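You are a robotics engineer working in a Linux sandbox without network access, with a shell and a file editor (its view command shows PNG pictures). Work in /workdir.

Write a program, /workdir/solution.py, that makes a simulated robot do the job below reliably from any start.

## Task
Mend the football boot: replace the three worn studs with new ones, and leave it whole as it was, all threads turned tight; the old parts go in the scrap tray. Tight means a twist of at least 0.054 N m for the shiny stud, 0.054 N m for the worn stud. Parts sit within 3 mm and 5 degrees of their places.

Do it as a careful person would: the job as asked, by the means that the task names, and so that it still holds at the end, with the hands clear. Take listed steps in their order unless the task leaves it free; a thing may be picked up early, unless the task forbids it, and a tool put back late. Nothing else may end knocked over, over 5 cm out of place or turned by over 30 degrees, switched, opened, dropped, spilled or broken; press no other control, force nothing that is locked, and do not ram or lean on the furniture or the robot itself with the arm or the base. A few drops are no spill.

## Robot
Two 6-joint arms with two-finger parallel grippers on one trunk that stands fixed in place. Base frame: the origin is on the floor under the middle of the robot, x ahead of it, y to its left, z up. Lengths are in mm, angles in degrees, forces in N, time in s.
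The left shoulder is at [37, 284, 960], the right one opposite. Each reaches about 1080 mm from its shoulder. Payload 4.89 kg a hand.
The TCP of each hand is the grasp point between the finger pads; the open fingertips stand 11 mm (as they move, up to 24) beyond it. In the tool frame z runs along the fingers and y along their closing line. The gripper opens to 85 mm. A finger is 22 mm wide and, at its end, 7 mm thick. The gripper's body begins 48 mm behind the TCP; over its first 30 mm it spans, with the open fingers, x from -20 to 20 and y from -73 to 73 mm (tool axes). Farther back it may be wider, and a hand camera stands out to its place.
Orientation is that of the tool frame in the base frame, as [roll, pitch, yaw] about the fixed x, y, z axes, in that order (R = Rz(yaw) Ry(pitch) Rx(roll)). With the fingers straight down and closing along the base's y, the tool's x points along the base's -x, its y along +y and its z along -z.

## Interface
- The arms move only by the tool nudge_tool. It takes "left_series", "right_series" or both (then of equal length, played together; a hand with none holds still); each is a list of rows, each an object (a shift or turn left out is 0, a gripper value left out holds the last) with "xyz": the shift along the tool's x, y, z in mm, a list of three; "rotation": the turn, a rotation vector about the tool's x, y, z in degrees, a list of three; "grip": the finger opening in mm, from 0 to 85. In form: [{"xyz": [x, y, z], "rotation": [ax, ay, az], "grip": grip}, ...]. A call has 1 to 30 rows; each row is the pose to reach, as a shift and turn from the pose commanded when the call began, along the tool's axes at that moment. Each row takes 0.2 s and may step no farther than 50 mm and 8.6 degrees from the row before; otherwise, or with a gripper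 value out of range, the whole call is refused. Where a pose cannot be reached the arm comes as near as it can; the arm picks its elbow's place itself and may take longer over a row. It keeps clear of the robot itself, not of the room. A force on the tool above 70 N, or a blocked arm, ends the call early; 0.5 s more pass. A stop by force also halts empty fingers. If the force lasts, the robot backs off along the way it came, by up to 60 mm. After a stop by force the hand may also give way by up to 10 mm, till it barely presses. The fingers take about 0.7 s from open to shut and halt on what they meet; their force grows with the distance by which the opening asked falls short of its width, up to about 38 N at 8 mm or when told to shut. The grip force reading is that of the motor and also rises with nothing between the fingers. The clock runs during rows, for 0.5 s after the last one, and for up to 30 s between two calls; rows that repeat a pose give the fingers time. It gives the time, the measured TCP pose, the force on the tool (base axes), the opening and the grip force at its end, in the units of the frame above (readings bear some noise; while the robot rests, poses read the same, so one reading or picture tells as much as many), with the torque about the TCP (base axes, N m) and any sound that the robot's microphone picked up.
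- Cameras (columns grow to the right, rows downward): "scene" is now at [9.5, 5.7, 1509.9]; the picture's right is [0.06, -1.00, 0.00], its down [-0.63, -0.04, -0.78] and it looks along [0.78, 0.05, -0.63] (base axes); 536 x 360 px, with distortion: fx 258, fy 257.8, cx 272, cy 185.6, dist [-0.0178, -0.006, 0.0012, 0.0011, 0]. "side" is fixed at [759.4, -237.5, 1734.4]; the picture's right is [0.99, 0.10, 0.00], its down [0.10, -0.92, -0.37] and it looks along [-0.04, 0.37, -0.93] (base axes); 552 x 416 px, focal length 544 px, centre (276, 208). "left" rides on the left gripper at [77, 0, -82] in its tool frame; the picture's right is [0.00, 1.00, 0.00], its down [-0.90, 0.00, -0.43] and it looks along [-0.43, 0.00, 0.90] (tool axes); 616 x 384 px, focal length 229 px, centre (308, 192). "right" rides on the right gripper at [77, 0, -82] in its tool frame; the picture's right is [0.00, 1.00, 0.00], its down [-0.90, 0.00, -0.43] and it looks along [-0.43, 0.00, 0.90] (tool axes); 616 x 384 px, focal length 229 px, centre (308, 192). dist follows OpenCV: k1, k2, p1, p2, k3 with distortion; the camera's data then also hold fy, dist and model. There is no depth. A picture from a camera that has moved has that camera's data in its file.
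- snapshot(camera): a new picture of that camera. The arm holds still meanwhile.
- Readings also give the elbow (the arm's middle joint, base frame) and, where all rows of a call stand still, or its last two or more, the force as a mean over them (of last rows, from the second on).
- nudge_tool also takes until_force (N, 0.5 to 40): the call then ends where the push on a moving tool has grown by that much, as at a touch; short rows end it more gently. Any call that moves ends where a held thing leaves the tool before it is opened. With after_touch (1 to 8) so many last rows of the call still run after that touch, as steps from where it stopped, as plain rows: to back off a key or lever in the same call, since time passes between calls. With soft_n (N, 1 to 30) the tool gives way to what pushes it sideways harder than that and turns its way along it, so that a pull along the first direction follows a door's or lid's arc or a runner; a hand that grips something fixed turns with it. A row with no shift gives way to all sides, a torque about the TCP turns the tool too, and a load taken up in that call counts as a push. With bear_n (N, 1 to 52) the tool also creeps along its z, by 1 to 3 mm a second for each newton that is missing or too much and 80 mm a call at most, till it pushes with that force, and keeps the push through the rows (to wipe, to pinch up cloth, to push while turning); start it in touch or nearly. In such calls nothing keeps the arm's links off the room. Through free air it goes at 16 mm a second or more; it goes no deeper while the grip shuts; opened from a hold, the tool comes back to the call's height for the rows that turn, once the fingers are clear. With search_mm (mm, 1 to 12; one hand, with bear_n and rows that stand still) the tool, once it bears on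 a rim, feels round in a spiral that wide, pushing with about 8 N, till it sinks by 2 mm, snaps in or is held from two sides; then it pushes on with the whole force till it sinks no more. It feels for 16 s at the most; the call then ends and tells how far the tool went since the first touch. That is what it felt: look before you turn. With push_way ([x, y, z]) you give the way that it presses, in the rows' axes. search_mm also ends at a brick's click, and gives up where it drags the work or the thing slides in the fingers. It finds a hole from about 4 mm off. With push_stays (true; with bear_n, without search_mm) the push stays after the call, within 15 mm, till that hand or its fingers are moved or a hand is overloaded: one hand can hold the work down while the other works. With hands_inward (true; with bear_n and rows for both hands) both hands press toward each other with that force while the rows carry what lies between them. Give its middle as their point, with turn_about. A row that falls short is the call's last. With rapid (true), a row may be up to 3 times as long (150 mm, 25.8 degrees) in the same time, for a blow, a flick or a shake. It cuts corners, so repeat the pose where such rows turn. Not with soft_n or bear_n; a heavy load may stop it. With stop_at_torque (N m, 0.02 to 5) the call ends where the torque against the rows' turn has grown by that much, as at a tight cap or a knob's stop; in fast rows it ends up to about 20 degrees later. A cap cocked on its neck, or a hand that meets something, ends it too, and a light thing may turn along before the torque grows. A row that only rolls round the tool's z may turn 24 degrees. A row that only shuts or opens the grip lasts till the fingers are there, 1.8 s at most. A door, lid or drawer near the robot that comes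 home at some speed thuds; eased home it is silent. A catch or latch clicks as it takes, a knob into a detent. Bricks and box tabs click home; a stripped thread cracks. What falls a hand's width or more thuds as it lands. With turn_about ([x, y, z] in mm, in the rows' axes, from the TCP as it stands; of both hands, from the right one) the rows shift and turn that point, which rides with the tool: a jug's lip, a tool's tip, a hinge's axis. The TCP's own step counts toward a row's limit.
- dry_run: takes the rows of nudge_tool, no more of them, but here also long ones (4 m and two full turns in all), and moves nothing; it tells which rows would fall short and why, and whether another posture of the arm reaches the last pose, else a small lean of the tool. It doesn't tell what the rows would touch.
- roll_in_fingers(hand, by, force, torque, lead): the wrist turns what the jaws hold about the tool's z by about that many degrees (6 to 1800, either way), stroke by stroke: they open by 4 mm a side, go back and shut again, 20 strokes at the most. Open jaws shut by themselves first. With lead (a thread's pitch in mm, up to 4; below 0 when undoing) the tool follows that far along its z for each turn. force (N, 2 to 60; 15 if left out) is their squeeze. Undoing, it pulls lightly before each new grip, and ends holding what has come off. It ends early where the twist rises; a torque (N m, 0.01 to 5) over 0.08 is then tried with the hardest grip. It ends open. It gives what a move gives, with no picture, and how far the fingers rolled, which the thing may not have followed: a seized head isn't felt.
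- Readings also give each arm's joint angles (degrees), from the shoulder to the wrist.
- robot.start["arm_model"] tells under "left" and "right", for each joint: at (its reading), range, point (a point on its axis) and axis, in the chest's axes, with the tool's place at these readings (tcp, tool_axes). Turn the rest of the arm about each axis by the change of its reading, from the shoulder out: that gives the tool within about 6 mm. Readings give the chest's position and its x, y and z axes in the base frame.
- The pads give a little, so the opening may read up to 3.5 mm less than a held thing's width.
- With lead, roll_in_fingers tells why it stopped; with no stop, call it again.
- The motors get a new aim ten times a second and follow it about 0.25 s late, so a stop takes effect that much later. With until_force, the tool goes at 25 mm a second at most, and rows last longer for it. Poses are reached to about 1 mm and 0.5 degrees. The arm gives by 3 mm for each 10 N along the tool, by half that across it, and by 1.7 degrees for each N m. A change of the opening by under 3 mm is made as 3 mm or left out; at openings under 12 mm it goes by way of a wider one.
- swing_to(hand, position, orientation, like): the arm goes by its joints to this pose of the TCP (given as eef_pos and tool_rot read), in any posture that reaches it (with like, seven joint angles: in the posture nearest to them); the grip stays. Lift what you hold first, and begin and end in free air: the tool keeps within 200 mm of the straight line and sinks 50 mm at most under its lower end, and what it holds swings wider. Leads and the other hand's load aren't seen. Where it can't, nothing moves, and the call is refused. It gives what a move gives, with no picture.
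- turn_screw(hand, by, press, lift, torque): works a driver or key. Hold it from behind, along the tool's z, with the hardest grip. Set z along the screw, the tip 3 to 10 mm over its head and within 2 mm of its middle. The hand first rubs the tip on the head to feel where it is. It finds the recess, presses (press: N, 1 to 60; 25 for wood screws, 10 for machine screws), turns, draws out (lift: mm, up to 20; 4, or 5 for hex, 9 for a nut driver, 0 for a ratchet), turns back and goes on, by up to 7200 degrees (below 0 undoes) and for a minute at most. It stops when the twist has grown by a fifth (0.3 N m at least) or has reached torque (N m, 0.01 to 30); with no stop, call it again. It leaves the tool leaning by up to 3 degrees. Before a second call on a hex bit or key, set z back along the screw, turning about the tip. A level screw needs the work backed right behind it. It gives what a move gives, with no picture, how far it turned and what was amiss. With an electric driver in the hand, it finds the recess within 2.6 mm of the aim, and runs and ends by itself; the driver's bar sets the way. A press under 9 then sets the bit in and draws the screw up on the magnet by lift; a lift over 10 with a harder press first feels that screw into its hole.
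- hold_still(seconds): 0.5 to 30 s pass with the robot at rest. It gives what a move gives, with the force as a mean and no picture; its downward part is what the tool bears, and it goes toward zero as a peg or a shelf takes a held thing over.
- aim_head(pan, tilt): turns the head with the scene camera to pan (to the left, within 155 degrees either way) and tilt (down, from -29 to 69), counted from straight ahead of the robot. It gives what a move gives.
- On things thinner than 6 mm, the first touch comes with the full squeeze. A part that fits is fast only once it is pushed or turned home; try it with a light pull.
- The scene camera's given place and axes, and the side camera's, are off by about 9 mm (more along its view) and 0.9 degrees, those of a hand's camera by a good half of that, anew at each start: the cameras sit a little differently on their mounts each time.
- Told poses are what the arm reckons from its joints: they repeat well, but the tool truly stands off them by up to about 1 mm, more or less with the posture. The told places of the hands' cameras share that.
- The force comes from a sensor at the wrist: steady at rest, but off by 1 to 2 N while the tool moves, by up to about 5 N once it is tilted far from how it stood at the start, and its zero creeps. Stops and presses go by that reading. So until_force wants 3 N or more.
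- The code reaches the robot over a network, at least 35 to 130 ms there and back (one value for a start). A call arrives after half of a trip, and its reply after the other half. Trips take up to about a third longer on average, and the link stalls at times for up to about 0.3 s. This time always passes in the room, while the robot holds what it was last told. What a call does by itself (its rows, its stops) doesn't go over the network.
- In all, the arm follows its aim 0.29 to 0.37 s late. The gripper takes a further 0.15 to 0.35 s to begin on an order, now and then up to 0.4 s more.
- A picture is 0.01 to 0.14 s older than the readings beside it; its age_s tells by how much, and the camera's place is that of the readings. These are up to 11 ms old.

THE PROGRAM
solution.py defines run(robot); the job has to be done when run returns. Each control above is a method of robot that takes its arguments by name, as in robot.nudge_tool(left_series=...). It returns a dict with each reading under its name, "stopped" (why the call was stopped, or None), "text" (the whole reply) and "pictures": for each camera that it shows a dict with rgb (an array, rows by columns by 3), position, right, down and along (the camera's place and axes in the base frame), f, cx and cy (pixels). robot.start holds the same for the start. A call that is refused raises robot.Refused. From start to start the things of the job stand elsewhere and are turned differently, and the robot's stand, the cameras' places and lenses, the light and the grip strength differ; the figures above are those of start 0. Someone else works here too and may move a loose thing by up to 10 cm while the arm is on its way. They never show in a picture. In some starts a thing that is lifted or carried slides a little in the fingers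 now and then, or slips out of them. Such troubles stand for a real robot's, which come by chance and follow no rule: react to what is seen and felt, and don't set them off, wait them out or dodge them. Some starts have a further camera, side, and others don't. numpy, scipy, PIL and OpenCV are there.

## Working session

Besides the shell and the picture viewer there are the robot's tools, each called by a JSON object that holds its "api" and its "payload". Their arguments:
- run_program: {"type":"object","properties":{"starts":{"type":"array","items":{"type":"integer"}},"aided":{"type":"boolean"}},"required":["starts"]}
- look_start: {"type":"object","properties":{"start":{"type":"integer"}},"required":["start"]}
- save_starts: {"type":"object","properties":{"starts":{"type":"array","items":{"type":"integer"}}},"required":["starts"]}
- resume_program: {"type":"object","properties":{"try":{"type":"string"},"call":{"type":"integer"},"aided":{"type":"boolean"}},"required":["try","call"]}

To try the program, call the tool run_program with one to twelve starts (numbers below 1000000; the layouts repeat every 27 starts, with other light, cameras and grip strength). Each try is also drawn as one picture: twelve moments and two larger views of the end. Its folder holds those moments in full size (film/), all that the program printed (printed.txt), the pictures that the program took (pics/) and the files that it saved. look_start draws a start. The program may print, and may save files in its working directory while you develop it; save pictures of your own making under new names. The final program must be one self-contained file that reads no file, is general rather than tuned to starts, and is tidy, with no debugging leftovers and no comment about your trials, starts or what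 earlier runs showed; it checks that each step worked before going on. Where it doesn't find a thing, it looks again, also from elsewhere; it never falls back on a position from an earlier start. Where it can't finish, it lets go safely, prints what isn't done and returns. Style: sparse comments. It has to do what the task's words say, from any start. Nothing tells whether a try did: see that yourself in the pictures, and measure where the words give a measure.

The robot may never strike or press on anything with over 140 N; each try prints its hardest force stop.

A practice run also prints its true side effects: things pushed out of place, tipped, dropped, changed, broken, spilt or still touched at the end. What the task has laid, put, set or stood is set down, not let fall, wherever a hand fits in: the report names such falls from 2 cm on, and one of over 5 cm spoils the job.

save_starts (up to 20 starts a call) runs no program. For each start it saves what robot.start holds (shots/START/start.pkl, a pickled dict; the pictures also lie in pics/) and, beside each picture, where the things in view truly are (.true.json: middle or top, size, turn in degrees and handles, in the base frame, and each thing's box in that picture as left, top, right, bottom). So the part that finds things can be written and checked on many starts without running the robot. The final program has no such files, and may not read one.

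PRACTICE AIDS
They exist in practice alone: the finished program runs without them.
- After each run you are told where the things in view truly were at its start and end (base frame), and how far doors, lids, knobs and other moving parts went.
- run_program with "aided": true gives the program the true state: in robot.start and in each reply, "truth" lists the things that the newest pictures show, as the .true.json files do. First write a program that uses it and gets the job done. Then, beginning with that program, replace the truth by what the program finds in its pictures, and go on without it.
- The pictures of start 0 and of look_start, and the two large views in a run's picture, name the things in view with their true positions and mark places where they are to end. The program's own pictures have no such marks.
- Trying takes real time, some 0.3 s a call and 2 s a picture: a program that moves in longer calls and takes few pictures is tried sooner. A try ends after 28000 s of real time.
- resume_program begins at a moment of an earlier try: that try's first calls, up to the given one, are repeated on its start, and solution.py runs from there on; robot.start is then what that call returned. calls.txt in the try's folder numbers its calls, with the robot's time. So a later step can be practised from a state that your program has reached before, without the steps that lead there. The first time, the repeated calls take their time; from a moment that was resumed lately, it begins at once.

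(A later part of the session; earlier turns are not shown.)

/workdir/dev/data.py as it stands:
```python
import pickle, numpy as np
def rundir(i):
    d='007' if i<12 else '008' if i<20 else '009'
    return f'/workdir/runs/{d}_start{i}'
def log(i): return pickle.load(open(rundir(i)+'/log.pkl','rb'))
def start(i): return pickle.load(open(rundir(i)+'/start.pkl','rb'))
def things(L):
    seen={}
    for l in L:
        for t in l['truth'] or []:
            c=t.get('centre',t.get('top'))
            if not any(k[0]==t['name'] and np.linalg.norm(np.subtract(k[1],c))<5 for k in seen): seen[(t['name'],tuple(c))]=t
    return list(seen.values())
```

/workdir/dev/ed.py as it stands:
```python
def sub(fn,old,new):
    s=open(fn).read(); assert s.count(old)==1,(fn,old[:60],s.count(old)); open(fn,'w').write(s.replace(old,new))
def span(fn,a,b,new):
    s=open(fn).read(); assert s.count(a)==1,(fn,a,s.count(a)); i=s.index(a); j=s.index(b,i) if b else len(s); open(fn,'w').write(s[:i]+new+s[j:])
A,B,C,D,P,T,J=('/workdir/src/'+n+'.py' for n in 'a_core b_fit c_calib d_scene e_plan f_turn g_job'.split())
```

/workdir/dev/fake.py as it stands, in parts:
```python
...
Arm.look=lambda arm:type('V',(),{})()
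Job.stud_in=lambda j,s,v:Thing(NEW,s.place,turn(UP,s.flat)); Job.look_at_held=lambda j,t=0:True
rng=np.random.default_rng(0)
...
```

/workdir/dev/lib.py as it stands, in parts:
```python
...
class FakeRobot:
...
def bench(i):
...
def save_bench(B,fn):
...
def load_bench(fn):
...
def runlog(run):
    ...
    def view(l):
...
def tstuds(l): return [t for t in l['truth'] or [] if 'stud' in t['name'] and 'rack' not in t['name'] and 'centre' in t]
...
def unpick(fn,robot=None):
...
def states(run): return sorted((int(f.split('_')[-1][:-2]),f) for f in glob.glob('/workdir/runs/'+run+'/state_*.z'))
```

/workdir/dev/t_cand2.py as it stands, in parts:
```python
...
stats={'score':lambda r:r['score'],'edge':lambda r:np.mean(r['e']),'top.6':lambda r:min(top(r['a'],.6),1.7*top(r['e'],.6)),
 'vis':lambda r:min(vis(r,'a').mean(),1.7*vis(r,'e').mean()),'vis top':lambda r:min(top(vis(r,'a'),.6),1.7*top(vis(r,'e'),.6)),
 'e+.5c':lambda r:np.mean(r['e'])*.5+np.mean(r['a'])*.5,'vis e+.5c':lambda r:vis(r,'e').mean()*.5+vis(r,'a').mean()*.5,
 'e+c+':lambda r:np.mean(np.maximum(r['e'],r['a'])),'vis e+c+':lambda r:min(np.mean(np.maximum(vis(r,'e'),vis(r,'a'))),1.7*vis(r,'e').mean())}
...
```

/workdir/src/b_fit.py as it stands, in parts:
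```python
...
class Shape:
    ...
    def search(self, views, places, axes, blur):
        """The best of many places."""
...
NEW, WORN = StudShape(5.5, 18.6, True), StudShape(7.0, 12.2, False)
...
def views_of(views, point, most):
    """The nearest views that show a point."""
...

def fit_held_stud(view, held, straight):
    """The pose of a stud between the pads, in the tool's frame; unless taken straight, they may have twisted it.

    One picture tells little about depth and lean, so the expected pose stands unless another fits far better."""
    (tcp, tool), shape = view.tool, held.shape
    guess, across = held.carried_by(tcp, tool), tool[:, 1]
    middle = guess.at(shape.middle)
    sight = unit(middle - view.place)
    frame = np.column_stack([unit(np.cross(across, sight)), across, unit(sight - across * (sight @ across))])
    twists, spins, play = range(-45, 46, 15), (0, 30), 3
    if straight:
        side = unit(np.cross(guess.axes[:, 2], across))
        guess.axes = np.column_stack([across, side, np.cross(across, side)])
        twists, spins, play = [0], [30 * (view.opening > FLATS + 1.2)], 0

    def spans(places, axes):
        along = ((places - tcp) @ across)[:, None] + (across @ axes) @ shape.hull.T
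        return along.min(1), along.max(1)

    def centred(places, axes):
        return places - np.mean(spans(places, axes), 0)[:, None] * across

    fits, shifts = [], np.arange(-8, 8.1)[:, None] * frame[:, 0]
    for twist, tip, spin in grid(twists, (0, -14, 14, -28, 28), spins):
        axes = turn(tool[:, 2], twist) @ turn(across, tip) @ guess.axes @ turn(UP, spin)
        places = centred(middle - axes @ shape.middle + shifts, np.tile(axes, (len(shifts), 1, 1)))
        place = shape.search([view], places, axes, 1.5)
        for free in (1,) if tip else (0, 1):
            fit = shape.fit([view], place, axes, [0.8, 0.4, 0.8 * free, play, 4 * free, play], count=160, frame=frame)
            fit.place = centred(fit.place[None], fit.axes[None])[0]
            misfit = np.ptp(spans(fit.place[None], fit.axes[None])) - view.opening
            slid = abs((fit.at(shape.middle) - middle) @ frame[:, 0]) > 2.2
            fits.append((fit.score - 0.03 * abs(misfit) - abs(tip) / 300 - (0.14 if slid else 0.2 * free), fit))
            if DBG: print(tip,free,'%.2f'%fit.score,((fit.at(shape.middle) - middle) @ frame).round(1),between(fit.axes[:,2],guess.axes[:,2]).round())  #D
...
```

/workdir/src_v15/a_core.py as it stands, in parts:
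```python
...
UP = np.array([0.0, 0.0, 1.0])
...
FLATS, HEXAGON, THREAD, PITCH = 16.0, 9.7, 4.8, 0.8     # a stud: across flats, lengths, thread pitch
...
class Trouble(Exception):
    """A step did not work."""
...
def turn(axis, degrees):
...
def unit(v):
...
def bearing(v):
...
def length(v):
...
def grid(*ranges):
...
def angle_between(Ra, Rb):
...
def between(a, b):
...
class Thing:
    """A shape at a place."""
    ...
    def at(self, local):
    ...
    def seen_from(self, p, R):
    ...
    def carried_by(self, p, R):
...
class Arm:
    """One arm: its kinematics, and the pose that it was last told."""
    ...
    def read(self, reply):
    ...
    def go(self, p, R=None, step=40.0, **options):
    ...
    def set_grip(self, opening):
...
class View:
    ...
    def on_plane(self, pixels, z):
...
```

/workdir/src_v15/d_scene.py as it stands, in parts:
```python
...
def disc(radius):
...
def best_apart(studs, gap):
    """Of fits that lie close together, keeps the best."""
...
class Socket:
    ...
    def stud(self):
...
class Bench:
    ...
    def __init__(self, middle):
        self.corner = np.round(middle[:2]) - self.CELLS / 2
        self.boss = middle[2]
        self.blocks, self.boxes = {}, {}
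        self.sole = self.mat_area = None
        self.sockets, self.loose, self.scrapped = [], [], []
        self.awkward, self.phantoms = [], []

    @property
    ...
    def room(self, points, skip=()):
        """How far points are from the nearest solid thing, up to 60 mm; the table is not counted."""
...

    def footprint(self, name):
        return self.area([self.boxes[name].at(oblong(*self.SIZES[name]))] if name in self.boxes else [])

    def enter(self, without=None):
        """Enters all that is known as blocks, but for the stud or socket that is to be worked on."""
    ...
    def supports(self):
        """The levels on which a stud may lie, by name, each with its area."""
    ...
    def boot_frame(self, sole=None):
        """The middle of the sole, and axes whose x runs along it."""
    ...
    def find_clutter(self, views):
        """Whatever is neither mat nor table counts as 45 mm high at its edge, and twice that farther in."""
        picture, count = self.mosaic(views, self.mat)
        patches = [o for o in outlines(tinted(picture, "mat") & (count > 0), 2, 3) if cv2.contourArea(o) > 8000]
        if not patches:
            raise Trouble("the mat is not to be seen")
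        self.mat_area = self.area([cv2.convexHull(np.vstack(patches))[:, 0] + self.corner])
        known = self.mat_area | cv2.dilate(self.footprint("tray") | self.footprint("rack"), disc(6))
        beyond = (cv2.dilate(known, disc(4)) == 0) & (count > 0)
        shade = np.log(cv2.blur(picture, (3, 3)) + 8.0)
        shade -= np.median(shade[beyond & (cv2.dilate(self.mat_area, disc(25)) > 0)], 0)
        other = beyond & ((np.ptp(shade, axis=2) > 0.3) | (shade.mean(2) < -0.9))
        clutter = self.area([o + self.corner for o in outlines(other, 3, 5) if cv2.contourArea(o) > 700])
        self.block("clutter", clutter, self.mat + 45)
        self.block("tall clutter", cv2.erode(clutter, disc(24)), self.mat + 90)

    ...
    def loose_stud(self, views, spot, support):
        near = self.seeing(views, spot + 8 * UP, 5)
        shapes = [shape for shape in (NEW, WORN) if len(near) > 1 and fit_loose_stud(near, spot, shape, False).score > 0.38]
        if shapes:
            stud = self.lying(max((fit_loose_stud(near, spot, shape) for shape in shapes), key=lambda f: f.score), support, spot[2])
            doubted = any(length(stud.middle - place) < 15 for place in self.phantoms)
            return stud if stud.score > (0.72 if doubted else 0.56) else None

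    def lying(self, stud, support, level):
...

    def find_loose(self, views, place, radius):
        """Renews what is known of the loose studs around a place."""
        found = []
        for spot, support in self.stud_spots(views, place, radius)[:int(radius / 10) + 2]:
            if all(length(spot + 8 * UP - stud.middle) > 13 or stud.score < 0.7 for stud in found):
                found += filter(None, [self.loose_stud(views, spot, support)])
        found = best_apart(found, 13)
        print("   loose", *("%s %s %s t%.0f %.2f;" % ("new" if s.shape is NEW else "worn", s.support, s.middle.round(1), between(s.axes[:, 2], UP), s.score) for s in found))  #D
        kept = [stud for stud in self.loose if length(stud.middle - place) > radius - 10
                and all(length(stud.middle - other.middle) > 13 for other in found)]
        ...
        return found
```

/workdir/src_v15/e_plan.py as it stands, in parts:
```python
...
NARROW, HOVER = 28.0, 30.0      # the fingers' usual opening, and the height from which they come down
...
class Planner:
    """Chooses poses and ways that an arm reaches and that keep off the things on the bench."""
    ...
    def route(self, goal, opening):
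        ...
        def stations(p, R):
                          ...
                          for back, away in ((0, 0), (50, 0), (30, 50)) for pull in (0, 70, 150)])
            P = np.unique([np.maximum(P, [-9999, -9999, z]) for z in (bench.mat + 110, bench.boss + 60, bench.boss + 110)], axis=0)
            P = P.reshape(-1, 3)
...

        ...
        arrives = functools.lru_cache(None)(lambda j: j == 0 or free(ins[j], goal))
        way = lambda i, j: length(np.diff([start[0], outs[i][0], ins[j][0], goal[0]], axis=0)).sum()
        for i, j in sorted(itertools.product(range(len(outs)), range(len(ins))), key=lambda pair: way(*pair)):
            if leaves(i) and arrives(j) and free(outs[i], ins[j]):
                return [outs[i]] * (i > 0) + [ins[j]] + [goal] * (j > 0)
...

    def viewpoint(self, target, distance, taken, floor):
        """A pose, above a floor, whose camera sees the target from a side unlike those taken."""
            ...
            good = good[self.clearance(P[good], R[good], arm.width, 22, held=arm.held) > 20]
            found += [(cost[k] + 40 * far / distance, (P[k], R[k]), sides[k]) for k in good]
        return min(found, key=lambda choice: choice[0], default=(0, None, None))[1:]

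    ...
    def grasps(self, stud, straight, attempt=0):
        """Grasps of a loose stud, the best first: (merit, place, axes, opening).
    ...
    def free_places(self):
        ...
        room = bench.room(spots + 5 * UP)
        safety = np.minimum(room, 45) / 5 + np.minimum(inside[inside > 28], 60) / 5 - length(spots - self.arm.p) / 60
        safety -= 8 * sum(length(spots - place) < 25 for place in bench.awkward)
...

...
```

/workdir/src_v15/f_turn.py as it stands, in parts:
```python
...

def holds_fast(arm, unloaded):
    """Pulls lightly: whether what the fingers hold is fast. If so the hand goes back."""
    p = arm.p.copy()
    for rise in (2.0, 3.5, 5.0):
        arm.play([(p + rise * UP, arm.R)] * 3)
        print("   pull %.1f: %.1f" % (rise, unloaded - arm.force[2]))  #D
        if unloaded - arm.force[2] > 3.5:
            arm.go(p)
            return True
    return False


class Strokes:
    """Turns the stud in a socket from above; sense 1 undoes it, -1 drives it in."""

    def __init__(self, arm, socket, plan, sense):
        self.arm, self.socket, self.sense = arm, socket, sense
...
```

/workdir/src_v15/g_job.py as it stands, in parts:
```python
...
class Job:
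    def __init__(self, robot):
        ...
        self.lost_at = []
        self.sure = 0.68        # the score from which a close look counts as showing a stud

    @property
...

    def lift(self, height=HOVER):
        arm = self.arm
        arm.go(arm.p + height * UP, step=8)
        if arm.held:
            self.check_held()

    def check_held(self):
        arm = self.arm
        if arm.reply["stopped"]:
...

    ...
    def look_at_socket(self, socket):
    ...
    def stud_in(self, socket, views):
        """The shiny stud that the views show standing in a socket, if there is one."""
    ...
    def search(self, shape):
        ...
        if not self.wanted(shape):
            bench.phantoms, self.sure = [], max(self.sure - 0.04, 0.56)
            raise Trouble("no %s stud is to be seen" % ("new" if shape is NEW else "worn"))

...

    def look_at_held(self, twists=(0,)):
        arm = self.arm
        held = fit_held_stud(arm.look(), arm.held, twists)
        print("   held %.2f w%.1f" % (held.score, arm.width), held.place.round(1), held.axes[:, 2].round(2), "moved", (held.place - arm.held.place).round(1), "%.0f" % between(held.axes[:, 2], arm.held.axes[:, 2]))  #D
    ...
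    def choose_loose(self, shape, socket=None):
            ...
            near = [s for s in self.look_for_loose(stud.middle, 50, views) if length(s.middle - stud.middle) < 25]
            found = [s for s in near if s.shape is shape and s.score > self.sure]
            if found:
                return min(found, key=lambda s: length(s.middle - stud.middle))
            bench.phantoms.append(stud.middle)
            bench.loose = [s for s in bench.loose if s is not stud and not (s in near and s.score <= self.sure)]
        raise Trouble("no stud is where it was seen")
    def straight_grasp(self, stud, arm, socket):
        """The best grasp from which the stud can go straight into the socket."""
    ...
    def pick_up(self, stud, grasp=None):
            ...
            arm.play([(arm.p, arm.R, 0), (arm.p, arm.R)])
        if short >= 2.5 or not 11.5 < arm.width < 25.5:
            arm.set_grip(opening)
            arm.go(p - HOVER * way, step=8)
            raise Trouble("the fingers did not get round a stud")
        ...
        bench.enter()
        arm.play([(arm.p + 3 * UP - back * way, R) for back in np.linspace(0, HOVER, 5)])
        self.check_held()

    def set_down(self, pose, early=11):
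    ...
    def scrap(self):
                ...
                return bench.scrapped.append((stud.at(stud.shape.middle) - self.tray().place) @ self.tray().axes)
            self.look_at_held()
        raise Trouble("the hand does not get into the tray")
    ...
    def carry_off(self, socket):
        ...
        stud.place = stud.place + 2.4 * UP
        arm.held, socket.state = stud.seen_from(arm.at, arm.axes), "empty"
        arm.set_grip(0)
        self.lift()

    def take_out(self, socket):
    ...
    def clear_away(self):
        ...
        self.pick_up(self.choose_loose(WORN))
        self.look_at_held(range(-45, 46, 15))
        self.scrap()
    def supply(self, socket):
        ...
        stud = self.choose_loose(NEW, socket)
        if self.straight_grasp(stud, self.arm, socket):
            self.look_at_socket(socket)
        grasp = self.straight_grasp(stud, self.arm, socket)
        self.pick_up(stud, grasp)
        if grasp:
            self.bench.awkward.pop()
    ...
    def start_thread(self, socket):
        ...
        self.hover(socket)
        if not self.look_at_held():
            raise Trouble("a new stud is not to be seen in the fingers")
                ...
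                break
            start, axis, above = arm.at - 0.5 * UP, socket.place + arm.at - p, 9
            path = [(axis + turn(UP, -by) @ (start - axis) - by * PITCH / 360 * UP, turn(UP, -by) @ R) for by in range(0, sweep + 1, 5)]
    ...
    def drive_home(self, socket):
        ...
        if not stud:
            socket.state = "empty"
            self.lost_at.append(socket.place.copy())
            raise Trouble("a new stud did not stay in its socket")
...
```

```bash
cd /workdir/dev; cat > e11.py <<'EOF'
from ed import *
span(B,'def fit_held_stud',None,'''def fit_held_stud(view, held, straight):
    """The pose of a stud between the pads, in the tool's frame; unless taken straight, they may have twisted it.

    One picture tells little about depth, so that stays as expected."""
    (tcp, tool), shape = view.tool, held.shape
    guess, across = held.carried_by(tcp, tool), tool[:, 1]
    middle = guess.at(shape.middle)
    sight = unit(middle - view.place)
    frame = np.column_stack([unit(np.cross(across, sight)), across, unit(sight - across * (sight @ across))])
    starts, play = grid(range(-45, 46, 15), (0, -14, 14, -28, 28), (0, 30)), 3
    if straight:
        side = unit(np.cross(guess.axes[:, 2], across))
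        guess.axes = np.column_stack([across, side, np.cross(across, side)])
        starts, play = [(0, 0, 30 * (view.opening > FLATS + 1.2))], 0
    fits, shifts = [], np.arange(-8, 8.1)[:, None] * frame[:, 0]
    for twist, tip, spin in starts:
        axes = turn(tool[:, 2], twist) @ turn(across, tip) @ guess.axes @ turn(UP, spin)
        place = middle - axes @ shape.middle
        ends = (place + shape.hull @ axes.T - tcp) @ across
        place = shape.search([view], place - (ends.min() + ends.max()) / 2 * across + shifts, axes, 1.5)
        fit = shape.fit([view], place, axes, [0.8, 0.5, 0, play, play, play], frame=frame)
        ends = (fit.at(shape.hull) - tcp) @ across
        fit.place = fit.place - (ends.min() + ends.max()) / 2 * across
        fits.append((fit.score - 0.03 * abs(np.ptp(ends) - view.opening) - abs(tip) / 300, fit))
    return max(fits, key=lambda pair: pair[0])[1].seen_from(tcp, tool)
''')
sub(J,'def look_at_held(self, twists=(0,)):','def look_at_held(self, straight=False):')
sub(J,'arm.held, twists)','arm.held, straight)')
s=open(J).read().replace('self.look_at_held(range(-45, 46, 15))','self.look_at_held()').replace('if not self.look_at_held():','if not self.look_at_held(True):'); open(J,'w').write(s)
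EOF
python e11.py; OMP_NUM_THREADS=1 python t_h5.py | cut -c1-110; cat > t_h6.py <<'EOF'
from lib import *
for k in (43,31,28,35,40,41):
    run='015_start%d'%k; L,view=runlog(run); lines=open('/workdir/runs/'+run+'/printed.txt').read().split('\n')
    held=[(j,l) for j,l in enumerate(lines) if l.startswith('   held')]
    snaps=[l for l in L if l['cam']!='scene' and l['state'][l['cam']+'_width']<25.2 and l['state'][l['cam']+'_finger_force']>10 and any(t['name'].startswith('shiny') and length(np.array(t['centre'])-l['state'][l['cam']+'_eef_pos'])<45 for t in tstuds(l))]
    for (j,line),l in zip(held,snaps):
        v=view(l); tcp,tool=v.tool
        if tcp[2]>900: continue
        a=[np.array(x.split(),float) for x in re.findall(r'\[(.*?)\]',line)]
        t=min(tstuds(l),key=lambda t:length(t['centre']-tcp)); z=turn(UP,12)@unit(a[1]); x=unit(np.cross(UP,z))
        f=fit_held_stud(v,Thing(NEW,a[0]-a[2],np.c_[x,np.cross(z,x),z]),False)
        e=lambda p,z:(tcp+tool@(p+7*z)-t['centre'])
        print(k,'tilt',t['tilt'],'old',e(a[0],a[1]).round(1),'%.0f'%between(tool@unit(a[1]),UP),line[8:12],'new',e(f.place,f.axes[:,2]).round(1),'%.0f %.2f'%(between(tool@f.axes[:,2],UP),f.score),'diff %.0f'%between(f.axes[:,2],unit(a[1])))
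EOF
OMP_NUM_THREADS=1 python t_h6.py
```

```text
43 tilt 0 guess [-1.   0.1 -0.2] old [ 2.8 -1.  -1.3] 3 new [-1.  -0.4 -0.1] 0 0.77 insert [0. 0. 0.] True [-0
43 tilt 6 guess [-0.6  0.8 -1.1] old [ 2.1  0.  -0. ] 9 new [-0.3  0.3  0.2] 0 0.49 insert [0. 0. 0.] True [ 0
43 tilt 0 guess [ 0.5 -0.3 -1. ] old [ 0.6  0.  -0.6] 1 new [ 0.5  0.1 -0.6] 0 0.80 insert [0. 0. 0.] True [-0
31 tilt 1 guess [ 0.9 -0.3 -0.4] old [ 0.3 -0.9 -0.4] 1 new [ 0.3 -0.9 -0.4] 0 1.18 insert [0. 0. 0.] True [ 0
31 tilt 1 guess [ 0.8 -0.1 -0.2] old [0.9 0.2 0.1] 0 new [0.9 0.2 0.2] 0 0.87 insert [0. 0. 0.] True [0.2 0.7 
31 tilt 1 guess [1.6 0.3 1.2] old [ 1.6 -0.2  1.3] 7 new [1.6 0.  1.3] 1 0.77 insert [0. 0. 0.] True [ 0.7 -0.
28 tilt 1 guess [1.6 0.2 0.4] old [ 1.1 -0.3 -0.2] 1 new [ 1.2 -0.2 -0.3] 0 0.91 insert [0. 0. 0.] True [ 1.1 
28 tilt 1 guess [-0.3  0.4 -0.7] old [-0.   0.3 -0.1] 1 new [-0.1  0.4 -0. ] 0 0.78 insert [0. 0. 0.] True [-0
28 tilt 0 guess [ 0.1  0.9 -0.8] old [-0.3  0.3 -0.8] 0 new [-0.2  0.3 -0.8] 0 1.29 insert [0. 0. 0.] True [-0
35 tilt 0 guess [-1.1  1.2  2.1] old [-1.2  0.4  1.1] 6 new [-1.   0.2  1.1] 0 0.72 insert [0. 0. 0.] True [-0
35 tilt 4 guess [-0.8  0.7  0.4] old [-0.8  0.9  0.4] 1 new [-0.7  1.   0.6] 0 0.79 insert [0. 0. 0.] True [-0
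35 tilt 1 guess [0.3 0.7 0.7] old [0.  1.2 0.3] 7 new [0.3 1.1 1. ] 0 0.82 insert [0. 0. 0.] True [ 0.8 -0.3  
35 tilt 1 guess [0.2 0.6 1. ] old [0.4 0.8 1. ] 2 new [0.2 0.5 0.9] 0 1.13 insert [0. 0. 0.] True [0.4 0.2 1.3
40 tilt 5 guess [-0.3 -0.1 -1.7] old [-0.7  0.1 -1.8] 0 new [-0.6  0.  -1.8] 0 1.06 insert [0. 0. 0.] True [-0
40 tilt 3 guess [-0.5 -0.2 -1.7] old [ 2.8 -1.  -2.5] 5 new [-0.6 -0.3 -2. ] 0 0.55 insert [0. 0. 0.] True [ 0
41 tilt 1 guess [-0.8 -0.2 -0.5] old [-0.1 -0.7 -0.5] 1 new [ 0.1 -0.8 -0.4] 0 1.27 insert [0. 0. 0.] True [-2
41 tilt 0 guess [-0.3  0.4 -0.5] old [-0.2  0.1 -0.5] 2 new [-0.3  0.  -0.4] 0 0.77 insert [0. 0. 0.] True [-0
41 tilt 0 guess [ 0.3  0.5 -1.5] old [ 0.3  0.1 -1.3] 3 new [ 0.2  0.  -1.6] 0 0.84 insert [0. 0. 0.] True [-0
41 tilt 0 guess [-0.3  0.1 -0.8] old [-0.1  0.3 -0.4] 2 new [-0.2  0.2 -0.8] 0 0.80 insert [0. 0. 0.] True [0.
41 tilt 2 guess [-0.6 -0.7 -2.2] old [ 0.  -0.  -1.3] 1 new [-0.1 -0.  -1.4] 0 0.72 insert [0. 0. 0.] True [ 0
41 tilt 4 guess [-0.8 -0.1 -1.4] old [ 2.2 -0.8 -1.2] 7 new [-0.5 -0.  -0.8] 0 0.61 insert [0. 0. 0.] True [ 0
41 tilt 3 guess [-0.9 -0.7 -0.2] old [-0.7  0.6 -1.4] 13 new [-0.5 -0.6 -0. ] 0 0.56 Trouble: a stud slipped o
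41 tilt 91 guess [-6.8 -3.4  6.2] old [ 0.1 -0.5 -1.8] 92 new [-8.3  2.4  3.9] 0 0.38 set down True -0.8 [678.
41 tilt 1 guess [-1.1 -0.6 -0.1] old [-1.2 -0.7 -0.3] 5 new [-1.  -0.5 -0. ] 0 0.63 Traceback (most recent cal
43 tilt 102 old [0.1 0.5 0.4] 108 1.04 new [-0.1  0.6  0.2] 103 1.26 diff 7
43 tilt 94 old [-0.1 -0.2 -0.1] 93 1.26 new [ 0.1 -0.7  1.2] 93 1.28 diff 0
43 tilt 94 old [ 0.1  1.4 -0.8] 94 0.84 new [-1.   0.5  0.1] 90 0.83 diff 4
31 tilt 92 old [-0.2 -0.1  0.7] 94 1.02 new [-0.3 -0.9  0.2] 94 1.15 diff 1
31 tilt 91 old [0.3 0.3 0.3] 93 1.09 new [-0.1  0.1  1.1] 87 1.16 diff 7
31 tilt 92 old [-1.  -0.1  0.4] 96 0.97 new [-1.5 -1.  -0.3] 96 1.27 diff 0
28 tilt 91 old [-1.  -0.  -0.1] 92 1.18 new [-0.7 -0.8  0.6] 93 1.19 diff 2
28 tilt 91 old [-0.5 -0.2 -0. ] 90 1.01 new [ 0.5 -0.2 -0.4] 96 1.12 diff 8
28 tilt 94 old [-0.7 -0.6  1.1] 92 0.94 new [-0.6 -0.9  1.4] 95 1.06 diff 7
35 tilt 90 old [ 0.4 -0.1 -0.8] 96 0.92 new [ 1.4  0.1 -1.4] 94 1.34 diff 3
35 tilt 90 old [0.2 2.7 0.5] 90 0.78 new [0.2 2.2 0.3] 84 0.96 diff 6
35 tilt 90 old [-0.7  0.3  0.2] 92 0.70 new [-0.6  0.3  0.6] 97 0.78 diff 7
40 tilt 68 old [-0.3 -0.3  0.6] 70 0.88 new [-0.3 -0.6  0.6] 67 0.96 diff 4
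40 tilt 90 old [-1.  -0.1 -0.8] 90 0.80 new [-0.9 -0.1 -1. ] 93 0.86 diff 3
41 tilt 90 old [ 0.8 -0.6 -1.2] 96 0.77 new [ 0.9 -0.3 -0.8] 87 1.12 diff 11
41 tilt 93 old [-0.2  0.6 -1.2] 95 0.95 new [-0.5  0.7 -1.9] 91 1.29 diff 8
41 tilt 113 old [-1.  -0.5 -0.7] 110 1.07 new [-0.8 -0.8 -0.4] 116 1.37 diff 5
```

```bash
cd /workdir/dev; cat t_l2.py; cat >> t_cand2.py <<'EOF'
f=stats['top.6']
for nm,S in (('real',real),('false',false)):
    print(nm,'close',np.sort([f(r) for r in S if np.median(r['far'])<185]))
for r in sorted(false,key=lambda r:-f(r))[:8]: print('F',r['tag'],r['support'],r['at'].round(),'%.2f'%f(r),np.array(r['e']),np.array(r['a']),np.array(r['far']).round())
print([ (r['tag'],r['name'],round(r['d'],1),round(f(r),2)) for r in R if 4<=r['d']<=12 or r['d']<4 and not r['name'].startswith('shiny')][:90])
EOF
python t_cand2.py | tail -n 14 | cut -c1-1800
```

```text
from lib import *
import t_h3
def close():
    out=[]
    for V,t in pickle.load(open('close.pkl','rb')):
        W=[]
        for d in V:
            v=View.__new__(View); v.__dict__.update(d); v.arm=True; W.append(v)
        out.append((W,t))
    return out
def level(t):
    c=t['centre']; return 898 if c[2]>880 else 761 if c[2]>765 else 745 if c[1]>120 and c[0]>760 else 741
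if __name__=='__main__':
    G=close(); ims=[]
    shapes=[('old',NEW),('rnd',t_h3.make([(7.5,9.7),(5.9,17.6),(4.8,19.0)])),('small',StudShape(5.5,18.4,True)),('worn',WORN)]
    R={n:[] for n,_ in shapes}
    for V,t in G:
        c=np.array(t['centre']); spot=np.r_[c[:2]+[1,-1],level(t)]; o=''
        for n,sh in shapes:
            f=fit_loose_stud(V,spot,sh); e=f.at([0,0,7 if sh.shiny else 3.7])-c
            o+=' | %s %.2f e%.2f %s t%.0f'%(n,f.score,Shape.match(sh,V,f.place[None],f.axes)[0],e.round(1),between(f.axes[:,2],UP))
            if sh.shiny==(t['name'][0]=='s'): R[n].append([f.score,length(e[:2]),abs(between(f.axes[:,2],UP)-t['tilt'])])
            if n=='old' and t['tilt']==0 and t['name'][0]=='s': ims+=[overlay(v,f,24,6,draw=d) for v in V for d in (False,True)]
        print(t['name'][0],t['tilt'],o,flush=True)
    for n in R: print(n,np.mean(R[n],0))
    cv2.imwrite('/workdir/v/m.png',mont(ims,6))
R 40/769 table [739. -72. 751.] 0.56 [0.74 0.48 0.45 0.32] [0.82 0.62 0.51 0.27] [0.   0.   0.08 0.19]
R 31/358 table [ 900. -218.  751.] 0.57 [0.29 0.86 0.42 0.54] [0.14 1.01 0.58 0.66] [0.61 0.   0.   0.  ]
R 40/520 table [715. -40. 748.] 0.58 [0.6  0.5  0.53 0.3 ] [0.73 0.56 0.57 0.48] [0. 0. 0. 0.]
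real close [0.52 0.62 0.65 0.67 0.7  0.81 0.82 0.84 0.84 0.84 0.85 0.86 0.88 0.91 0.92 0.93 0.95 0.96 0.96 0.97 0.97 0.97 1.06 1.07 1.08 1.11 1.11 1.13 1.13 1.14 1.15 1.15 1.18 1.22 1.23 1.23 1.23 1.24 1.27]
false close [0.29 0.33 0.39 0.39 0.4  0.41 0.42 0.44 0.49 0.5  0.5 ]
F 43/515 table [ 749. -542.  752.] 0.71 [0.4  0.46 0.39] [0.46 0.78 0.63] [164. 214. 226.]
F 28/321 plate [715.  93. 765.] 0.66 [0.71 0.1  0.11] [0.93 0.1  0.39] [225. 234. 290.]
F 28/321 table [692.  58. 750.] 0.65 [0.17 0.48 0.29] [0.29 0.76 0.58] [267. 269. 327.]
F s1 plate [745.  92. 764.] 0.65 [0.34 0.49 0.27 0.48] [0.47 0.7  0.56 0.68] [283. 335. 336. 391.]
F s23 plate [746.  -9. 766.] 0.61 [0.53 0.44 0.44 0.24 0.34] [0.62 0.6  0.57 0.49 0.62] [261. 275. 283. 326. 331.]
F 40/845 plate [706.  90. 766.] 0.61 [0.35 0.37] [0.63 0.65] [380. 419.]
F 40/833 table [ 878. -103.  751.] 0.60 [0.36 0.34] [0.68 0.66] [323. 455.]
F 40/714 plate [704.  89. 765.] 0.59 [0.35 0.35] [0.62 0.62] [380. 419.]
[('s0', 'shiny stud', np.float64(7.8), np.float64(0.6)), ('s1', 'shiny stud', np.float64(6.6), np.float64(0.43)), ('s1', 'shiny stud', np.float64(4.8), np.float64(0.69)), ('s3', 'shiny stud', np.float64(6.2), np.float64(0.57)), ('s4', 'shiny stud', np.float64(7.8), np.float64(0.52)), ('s5', 'shiny stud', np.float64(6.6), np.float64(0.6)), ('s9', 'shiny stud', np.float64(6.5), np.float64(0.44)), ('s9', 'shiny stud', np.float64(4.5), np.float64(0.55)), ('s14', 'shiny stud', np.float64(8.8), np.float64(0.51)), ('s17', 'shiny stud', np.float64(6.4), np.float64(0.53)), ('s17', 'shiny stud', np.float64(4.2), np.float64(0.68)), ('s18', 'shiny stud', np.float64(5.9), np.float64(0.6)), ('s20', 'shiny stud', np.float64(11.3), np.float64(0.41)), ('s24', 'shiny stud', np.float64(8.9), np.float64(0.54)), ('s24', 'shiny stud',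 np.float64(7.9), np.float64(0.41)), ('s24', 'shiny stud', np.float64(7.7), np.float64(0.4)), ('s26', 'shiny stud', np.float64(6.5), np.float64(0.44)), ('40/291', 'worn stud', np.float64(4.1), np.float64(0.45)), ('40/291', 'worn stud', np.float64(1.7), np.float64(0.52)), ('40/291', 'worn stud', np.float64(1.5), np.float64(0.54)), ('40/303', 'worn stud', np.float64(3.4), np.float64(0.54)), ('40/303', 'worn stud', np.float64(2.2), np.float64(0.57)), ('40/303', 'worn stud', np.float64(1.6), np.float64(0.46)), ('40/357', 'worn stud', np.float64(1.1), np.float64(0.42)), ('40/357', 'worn stud', np.float64(0.9), np.float64(0.4)), ('40/357', 'worn stud', np.float64(3.8), np.float64(0.45)), ('40/357', 'shiny stud', np.float64(6.7), np.float64(0.36)), ('40/647', 'shiny stud', np.float64(4.6), np.float64(0.53)), ('40/666', 'worn stud', np.float64(2.4), np.float64(0.32)), ('40/678', 'worn stud', np.float64(2.7), np.float64(0.47)), ('40/678', 'worn stud', np.float64(1.8), np
```

```bash
cd /workdir/dev; cat > e12.py <<'EOF'
from ed import *
# pull test
span(T,'def holds_fast','class Strokes','''def holds_fast(arm, unloaded):
    """Pulls lightly, on and on while the force grows: whether what the fingers hold is fast. If so the hand goes back."""
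    p, pull = arm.p.copy(), 0.0
    for rise in np.arange(2, 10, 1.5):
        arm.play([(p + rise * UP, arm.R)] * 3)
        before, pull = pull, unloaded - arm.force[2]
        print("   pull %.1f: %.1f" % (rise, pull))  #D
        if pull > 3.5:
            arm.go(p)
            return True
        if rise >= 5 and pull < before + 1:
            break
    return False


''')
# bench
sub(D,'''        self.awkward, self.phantoms = [], []
''','''        self.awkward, self.phantoms = [], []      # places where a grasp was tried; where a stud was seen wrongly
        self.bar = 0.57                           # the score from which a fit may be a stud
''')
sub(D,'stud.score > (0.72 if doubted else 0.56)','stud.score > (0.76 if doubted else self.bar)')
sub(D,'False).score > 0.38]','False).score > self.bar - 0.19]')
sub(D,'''        found = best_apart(found, 13)
''','''        found = [stud for stud in best_apart(found, 13) if not self.enter_in_socket(stud)]
''')
sub(D,'''    def find_loose(self''','''    def enter_in_socket(self, stud):
        """If a stud stands in a socket that was thought empty, it is entered there."""
        for socket in self.sockets:
            if socket.state == "empty" and stud.axes[2, 2] > 0.95 and length(stud.place - socket.place - 2 * UP) < 6.5:
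                socket.state, socket.flat = "started" if stud.shape is NEW else "worn", bearing(stud.axes[:, 0])
                print("   in a socket: %.2f" % stud.score, socket.state, stud.place - socket.place)  #D
                return True
        return False

    def find_loose(self''')
sub(D,'''    def footprint(self''','''    def exposure(self, points):
        """How far points are outside the part of the mat on which a stud that slipped would stay."""
        cells = self.cells(points)
        return self.brink[cells[..., 1], cells[..., 0]]

    def footprint(self''')
sub(D,'self.sole = self.mat_area = None','self.sole = self.mat_area = self.brink = None')
sub(D,'''        known = self.mat_area |''','''        self.brink = cv2.distanceTransform(1 - cv2.erode(self.mat_area, disc(45)), cv2.DIST_L2, 5)
        known = self.mat_area |''')
# planner
sub(P,'for z in (bench.mat + 110, bench.boss + 60, bench.boss + 110)], axis=0)','for z in heights], axis=0)')
sub(P,'''            P = np.unique(''','''            heights = bench.mat + 60, bench.mat + 110, bench.boss + 60, bench.boss + 110
            P = np.unique(''')
sub(P,'''        way = lambda i, j: length(np.diff([start[0], outs[i][0], ins[j][0], goal[0]], axis=0)).sum()
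        for i, j in sorted(itertools.product(range(len(outs)), range(len(ins))), key=lambda pair: way(*pair)):
''','''
        def cost(pair):
            way = np.array([start[0], outs[pair[0]][0], ins[pair[1]][0], goal[0]])
            return length(np.diff(way, axis=0)).sum() + (4 * bench.exposure(way).max() if arm.held else 0)

        for i, j in sorted(itertools.product(range(len(outs)), range(len(ins))), key=cost):
''')
sub(P,'''            found += [(cost[k] + 40 * far / distance,''','''            extra = 40 * far / distance + (self.bench.exposure(P) if arm.held else np.zeros(len(P)))
            found += [(cost[k] + extra[k],''')
sub(P,'length(spots - self.arm.p) / 60','length(spots - self.arm.p) / 30')
# job
sub(J,'''        self.sure = 0.68        # the score from which a close look counts as showing a stud
''','')
sub(J,'bench.phantoms, self.sure = [], max(self.sure - 0.04, 0.56)','bench.phantoms, bench.bar = [], max(bench.bar - 0.04, 0.45)')
sub(J,'''            found = [s for s in near if s.shape is shape and s.score > self.sure]
''','''            sure = [s for s in near if s.score > bench.bar + 0.07]
            found = [s for s in sure if s.shape is shape]
''')
sub(J,'if s is not stud and not (s in near and s.score <= self.sure)]','if s in sure or s is not stud and s not in near]')
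sub(J,'''    def check_held(self):''','''    def draw(self, path):
        """Lifts the held stud from where it sat, but lets go of it if it turns out to be fast."""
        arm = self.arm
        stopped = arm.play([(p, arm.R) for p in path], until_force=10)
        self.check_held()
        if stopped:
            arm.held = None
            self.lost_at.append(arm.at.copy())
            raise Trouble("a stud does not come free")

    def check_held(self):''')
span(J,'    def lift(self','    def draw(','''    def lift(self, height=HOVER):
        arm = self.arm
        if arm.held:
            self.draw(arm.p + np.linspace(0, height, 7)[1:, None] * UP)
        else:
            arm.go(arm.p + height * UP, step=8)

''')
sub(J,'''        arm.play([(arm.p + 3 * UP - back * way, R) for back in np.linspace(0, HOVER, 5)])
        self.check_held()
''','''        self.draw(arm.p + 3 * UP - np.linspace(0, HOVER, 7)[:, None] * way)
''')
sub(J,'''        if short >= 2.5 or not 11.5 < arm.width < 25.5:
''','''        if short >= 2.5 or not 11.5 < arm.width < 25.5:
            bench.phantoms += [stud.middle] * (arm.width < 9)
''')
sub(J,'''        arm.held, socket.state = stud.seen_from(arm.at, arm.axes), "empty"
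''','''        arm.held, socket.state, socket.turns_in = stud.seen_from(arm.at, arm.axes), "empty", 0
''')
sub(J,'''            socket.state = "empty"
            self.lost_at''','''            socket.state, socket.turns_in = "empty", 0
            self.lost_at''')
sub(J,'''        if self.straight_grasp(stud, self.arm, socket):
            self.look_at_socket(socket)
''','''        if self.straight_grasp(stud, self.arm, socket):
            standing = self.stud_in(socket, self.look_at_socket(socket))
            if standing and standing.score > 0.8 and self.bench.enter_in_socket(standing):
                return
''')
span(J,'            start, axis, above =','        self.lift()\n        raise Trouble("a new stud does not take','''            start, above = arm.at - 0.5 * UP - socket.place, 9
            path = [(socket.place + turn(UP, -by) @ start - by * PITCH / 360 * UP, turn(UP, -by) @ R) for by in range(0, sweep + 1, 5)]
            stopped = arm.play(path)
            self.check_held()
            if holds_fast(arm, unloaded):
                socket.state, socket.turns_in = "started", angle_between(R, arm.axes)
                socket.flat, arm.held = bearing((arm.axes @ arm.held.axes)[:, 0]), None
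                arm.set_grip(NARROW)
                return self.lift()
            if stopped:
                break
            arm.play([(at + 6 * UP, axes) for at, axes in path[::-1]])
''')
EOF
python e12.py; cat > t_empty.py <<'EOF'
from lib import *
for k in (43,31,28,35,40,41):
    run='015_start%d'%k; L,view=runlog(run); S=states(run); txt=open('/workdir/runs/'+run+'/printed.txt').read(); out=[]
    for (n0,fn),(n1,fn1) in zip(S,S[1:]):
        m=re.search(r'== \[%d\] t=\S+ (supply|drive_home) \[(.*?)\]'%n0,txt)
        if not m: continue
        B=unpick(fn1).bench; at=np.array(m[2].split(),float)
        for so in B.sockets:
            if not so.mended: continue
            ls=[l for l in L if n0<l['n']<n1 and l['cam']!='scene' and l['state'][l['cam']+'_finger_force']<10]
            V=[v for v in map(view,ls) if length(v.on_plane(v.centre+[0,-55],B.boss)-so.place)<60 and length(v.place-so.place)<260][-3:]
            if len(V)<3 or length(so.place[:2]-at)>5: continue
            there=[t['name'] for t in V[-1].truth if 'stud' in t['name'] and 'centre' in t and length(t['centre']-so.place)<16]
            rough=so.place+4.8*UP; near=views_of(V,rough+10*UP,4)
            f=max((sh.fit(near,rough,turn(UP,spin),[1,1,0.6,0,0,8]) for sh in(NEW,WORN) for spin in(0,20,40)),key=lambda f:f.score)
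            out.append('%s:%s%.2f'%(there[0][:2] if there else '-','N' if f.shape is NEW else 'W',f.score))
    print(k,*out)
EOF
OMP_NUM_THREADS=1 python t_empty.py
```

```text
43 -:N0.14 sh:N0.97 -:N0.15 sh:N1.20 -:N0.18 sh:N1.05
31 -:N0.15 sh:N1.01 -:N0.11 sh:N0.93 -:W0.22 sh:N1.06
28 -:N0.21 sh:N0.98 -:N0.14 sh:N1.11 -:N0.17 -:N0.20 sh:N1.09
35 -:N0.25 -:N0.19 sh:N1.09 -:N0.22 sh:N1.08 -:N0.18 sh:N1.04
40 -:N0.16 -:N0.17 sh:N0.87 -:N0.14 sh:N0.95
41 -:N0.21 sh:N1.15 sh:N1.13 sh:N1.04 -:N0.14 sh:N1.07 -:N0.23 sh:N1.03 sh:N1.02 -:N0.24 -:N0.14
```

```bash
cd /workdir/dev; python - <<'EOF'
from ed import *
sub(J,'if standing and standing.score > 0.8 and self.bench','if standing and self.bench')
EOF
sed -i 's/Job.stud_in=lambda j,s,v:Thing(NEW,s.place,turn(UP,s.flat))/Job.stud_in=lambda j,s,v:None if s.state=="empty" else Thing(NEW,s.place,turn(UP,s.flat))/' fake.py
export OMP_NUM_THREADS=1; python t_f.py $(seq 0 13) > /tmp/f1.txt 2>&1 & python t_f.py $(seq 14 26) > /tmp/f2.txt 2>&1; wait; cat /tmp/f1.txt /tmp/f2.txt | cut -c1-200
```

```text
 0 plate [-29.   3.]  | t90 1.00 e1.1 t90 | t90 0.93 e1.8 t90 | t113 1.13 e0.7 t108 false [] 15s
 1 plate [-26.   3.]  | t90 0.89 e2.2 t95 | t90 1.03 e1.7 t90 | t90 0.89 e1.6 t90 false [('plate', np.float64(0.65))] 14s
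 2 plate [-26.   4.]  | t0 0.84 e0.8 t0 | t115 1.06 e1.0 t117 | t0 0.92 e0.8 t0 false [] 16s
 3 plate [-27.   3.]  | t90 1.07 e1.0 t90 | t90 0.92 e1.6 t90 | t90 0.79 e1.9 t90 false [] 14s
 4 plate [-29.   3.]  | t90 0.86 e0.8 t90 | t90 0.89 e1.0 t90 | t90 0.84 e1.3 t90 false [] 16s
 5 plate [-28.   2.]  | t90 1.06 e0.6 t90 | t90 0.97 e0.5 t90 | t90 1.11 e1.5 t96 false [] 14s
 6 plate [-30.   3.]  | t90 1.13 e0.8 t94 | t0 0.86 e1.3 t0 | t90 0.87 e0.9 t90 false [('plate', np.float64(0.58))] 12s
 7 plate [-26.   4.]  | t90 0.92 e1.3 t90 | t90 0.95 e2.0 t90 | t90 0.92 e1.8 t90 false [('table', np.float64(0.7))] 11s
 8 plate [-29.   3.]  | t90 0.93 e0.6 t90 | t105 0.76 e3.8 t103 | t0 0.92 e0.6 t0 false [] 12s
 9 plate [-29.   3.]  | t90 0.95 e2.0 t96 | t90 0.90 e0.9 t90 | t90 0.84 e1.2 t90 false [] 13s
10 plate [-26.   4.]  | t125 0.76 e1.2 t121 | t90 0.81 e0.7 t90 | t90 1.02 e0.8 t90 false [] 11s
11 plate [-30.   3.]  | t85 0.91 e1.3 t90 | t90 1.05 e1.2 t97 | t90 0.84 e1.0 t90 false [] 13s
12 plate [-29.   4.]  | t90 0.89 e0.6 t90 | t90 0.98 e0.9 t90 | t90 0.93 e0.7 t90 false [] 11s
13 plate [-27.   3.]  | t90 0.81 e1.2 t90 | t112 MISSED | t69 0.73 e1.5 t68 false [] 10s
14 plate [-26.   4.]  | t90 0.69 e1.4 t90 | t90 0.77 e0.9 t90 | t111 0.68 e2.4 t113 false [] 13s
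15 plate [-25.   4.]  | t90 1.04 e2.2 t90 | t90 1.10 e2.5 t96 | t90 1.10 e2.1 t90 false [] 16s
16 plate [-20.  24.]  | t90 0.85 e1.1 t94 | t90 0.85 e1.5 t97 | t106 0.82 e1.1 t108 false [] 12s
17 plate [-27.   3.]  | t90 0.98 e0.8 t90 | t90 0.98 e1.0 t90 | t128 0.84 e0.9 t128 false [] 15s
18 plate [-28.   4.]  | t90 1.01 e0.5 t90 | t90 0.97 e0.5 t90 | t90 0.96 e0.3 t90 false [] 12s
19 plate [-27.   3.]  | t90 0.74 e1.8 t90 | t90 0.75 e2.2 t90 | t90 0.70 e2.1 t90 false [] 11s
20 plate [-29.   3.]  | t90 0.85 e0.8 t90 | t173 1.02 e1.8 t180 | t90 0.81 e1.7 t90 false [] 13s
21 plate [-27.   3.]  | t90 0.95 e1.2 t94 | t90 0.82 e1.2 t90 | t75 0.77 e1.8 t82 false [] 13s
22 plate [-30.   3.]  | t90 0.92 e0.6 t90 | t106 0.84 e1.5 t103 | t90 0.90 e1.1 t90 false [] 11s
23 plate [-28.   3.]  | t90 1.03 e1.2 t90 | t0 0.85 e0.8 t0 | t90 0.93 e1.1 t90 false [('plate', np.float64(0.61))] 13s
24 plate [-29.   4.]  | t0 0.87 e0.8 t0 | t90 0.87 e0.2 t90 | t90 0.86 e0.6 t90 false [] 16s
25 plate [-27.   3.]  | t90 0.92 e2.0 t90 | t90 0.76 e2.7 t96 | t90 0.82 e1.1 t90 false [] 11s
26 plate [-26.   4.]  | t0 0.92 e1.8 t0 | t90 0.82 e2.3 t97 | t92 0.87 e1.3 t87 false [('table', np.float64(0.63))] 14s
```

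```bash
cd /workdir/dev; export OMP_NUM_THREADS=1; cat > t_40.py <<'EOF'
from lib import *
L,view=runlog('015_start40')
B=load_bench('benches/13.pkl'); keep=list(B.loose)
c=np.array([738.5,-71.8,750.5])
for lo,hi,place,r in((628,640,B.boxes['rack'].place,135),(640,652,B.boot_frame()[0]+[0,-130,-160],135),(652,664,B.boot_frame()[0]+[-150,-100,-160],135),(621,628,c,50)):
    V=[view(l) for l in L if lo<l['n']<hi and l['cam']!='scene']
    F=B.find_loose(V,place,r)
B.loose=keep+F; save_bench(B,'benches/13.pkl')
EOF
python t_40.py; python fake.py $(seq 0 13) > /tmp/k1.txt 2>&1 & python fake.py $(seq 14 26) > /tmp/k2.txt 2>&1 & sleep 560; cat /tmp/k1.txt /tmp/k2.txt | cut -c1-220
```

```text
   loose new table [737.7 -72.4 750.6] t118 0.80;
   loose new table [738.5 -72.1 750.8] t115 0.64;
   loose new table [738.  -73.6 750.6] t128 0.64;
   loose new table [738.6 -72.4 750.4] t114 0.66;
Still running in the background as job /tmp/bash_jobs.1000/0aaf4c0b8cf7 (pid 5594).
```

```bash
sleep 300; cat /tmp/k1.txt /tmp/k2.txt | cut -c1-220
```

```text
0 ([], 1394) supply 6 [] arms lllllr sw ['104', '340', '336', '104', '340', '340'] 43s
1 ([], 1165) supply 6 [] arms llllll sw ['140', '340', '336', '140', '340', '336'] 30s
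2 ([], 1154) supply 4 [] arms lllrlr sw ['124', '340', '336', '124', '340', '340'] 25s
3 ([], 1216) supply 6 [] arms rrrrlr sw ['140', '336', '340', '140', '336', '340'] 38s
4 ([], 1216) supply 6 [] arms rrrrrr sw ['168', '336', '340', '168', '336', '340'] 34s
5 ([], 1201) supply 6 [] arms rrrrrr sw ['168', '336', '340', '168', '336', '340'] 43s
6 ([], 1250) supply 5 [] arms lllrll sw ['104', '340', '336', '124', '340', '336'] 29s
7 ([], 1215) supply 6 [] arms rrrrrr sw ['164', '336', '340', '164', '336', '340'] 33s
8 ([], 1174) supply 5 [] arms lllrll sw ['124', '340', '336', '124', '340', '336'] 30s
9 ([], 1293) supply 6 [] arms lllrlr sw ['108', '340', '336', '124', '340', '340'] 33s
10 ([], 1278) supply 6 [] arms lllrlr sw ['104', '340', '336', '124', '340', '340'] 30s
11 ([], 1195) supply 6 [] arms llllll sw ['156', '340', '336', '156', '340', '336'] 32s
12 ([], 1225) supply 6 [] arms rrrrll sw ['140', '336', '340', '140', '336', '340'] 36s
13 ([], 1200) supply 6 [] arms llllll sw ['120', '340', '336', '120', '340', '336'] 35s
14 ([], 1185) supply 6 [] arms llllll sw ['120', '340', '336', '120', '340', '336'] 33s
15 ([], 1245) supply 6 [] arms llllll sw ['124', '340', '336', '124', '340', '336'] 30s
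16 ([], 970) supply 6 [] arms rrrrrr sw ['340', '336', '340', '340', '336', '340'] 27s
17 ([], 1229) supply 6 [] arms rrrrrl sw ['140', '336', '340', '140', '336', '340'] 42s
18 ([], 1185) supply 6 [] arms llllll sw ['156', '340', '336', '156', '340', '336'] 32s
19 ([], 1163) supply 6 [] arms llllll sw ['136', '340', '336', '136', '340', '336'] 34s
20 ([], 1225) supply 6 [] arms llllll sw ['124', '336', '336', '124', '336', '336'] 33s
21 ([], 1152) supply 6 [] arms llllll sw ['140', '340', '336', '140', '340', '336'] 34s
22 ([], 1215) supply 6 [] arms lllrll sw ['124', '340', '336', '124', '340', '336'] 35s
23 ([], 1254) supply 5 [] arms lllrll sw ['104', '336', '336', '124', '336', '336'] 27s
24 ([], 1258) supply 5 [] arms lllrll sw ['104', '340', '336', '124', '340', '336'] 24s
25 ([], 1219) supply 6 [] arms lllllr sw ['140', '340', '336', '140', '340', '336'] 32s
26 ([], 1192) supply 5 [] arms lllllr sw ['136', '340', '336', '136', '340', '340'] 27s
```

```bash
cd /workdir/dev; export OMP_NUM_THREADS=1; cat > t_map.py <<'EOF'
from lib import *
i=int(sys.argv[1]); B=load_bench('benches/%d.pkl'%i); B.loose=[]; st=data.start(i); arms=[Arm(FakeRobot(st),s) for s in('left','right')]
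for a in arms: a.width=28
rng=np.random.default_rng(i); B.enter(); sup=B.supports(); im=np.zeros((700,700,3),np.uint8)
for k,c in zip(('table','plate','rack','tray'),((90,50,20),(70,70,70),(60,120,150),(40,40,150))): im[sup[k][1]]=c
im[B.blocks['clutter'][0]<=0]=(0,60,60); cv2.polylines(im,[B.cells(B.sole)],True,(0,128,255))
mid,ax=B.boot_frame(); n=0; t0=time.time(); R=[]
while time.time()-t0<float(sys.argv[2]):
    p=mid+ax@[rng.uniform(-165,165),rng.uniform(-105,105),0]; x,y=B.cells(p)
    name=[k for k in('table','plate') if sup[k][1][y,x]]
    B.loose=[]; B.enter(); d=B.blocks['boot'][0][y,x]
    if not name or d<-22 or d>45: continue
    z=sup[name[0]][0]; a=turn(UP,rng.uniform(0,360))@turn([0,1,0],90); s=Thing(NEW,np.r_[p[:2],z+8]-a@NEW.middle,a,1)
    if B.room(s.at(NEW.hull),('boot','bosses','worn','sound')).min()<-0.6: continue
    s=B.lying(s,name[0],z); B.loose=[s]; B.enter(s)
    ok=any(Planner(B,a).grasps(s,False) for a in sorted(arms,key=lambda a:length(a.base-p)))
    B.enter(); see=max(Planner(B,a).viewpoint(s.middle+8*UP,150,[],0)[0] is not None for a in arms)
    cv2.circle(im,(x,y),4,(0,255,0) if ok else (0,0,255),-1 if see else 1); R.append((d,ok,see))
R=np.array(R)
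for lo in range(-22,45,8):
    m=(R[:,0]>=lo)&(R[:,0]<lo+8); print(lo,m.sum(),R[m,1:].sum(0))
cv2.imwrite('/workdir/v/map%d.png'%i,im[120:580,100:600])
EOF
python t_map.py 0 240 > /tmp/m0.txt & python t_map.py 13 240 > /tmp/m1.txt; wait; paste /tmp/m0.txt /tmp/m1.txt; python -c "
import cv2,numpy as np
cv2.imwrite('/workdir/v/m.png',np.hstack([cv2.imread('/workdir/v/map%d.png'%i) for i in (0,13)]))"
```

```text
-22 14 [0. 0.]	-22 7 [0. 0.]
-14 4 [0. 0.]	-14 4 [0. 2.]
-6 9 [0. 9.]	-6 8 [0. 8.]
2 7 [0. 7.]	2 12 [ 1. 12.]
10 7 [3. 7.]	10 8 [3. 8.]
18 11 [ 9. 11.]	18 9 [6. 9.]
26 5 [4. 5.]	26 9 [9. 9.]
34 10 [10. 10.]	34 9 [8. 9.]
42 7 [7. 7.]	42 1 [1. 1.]
```

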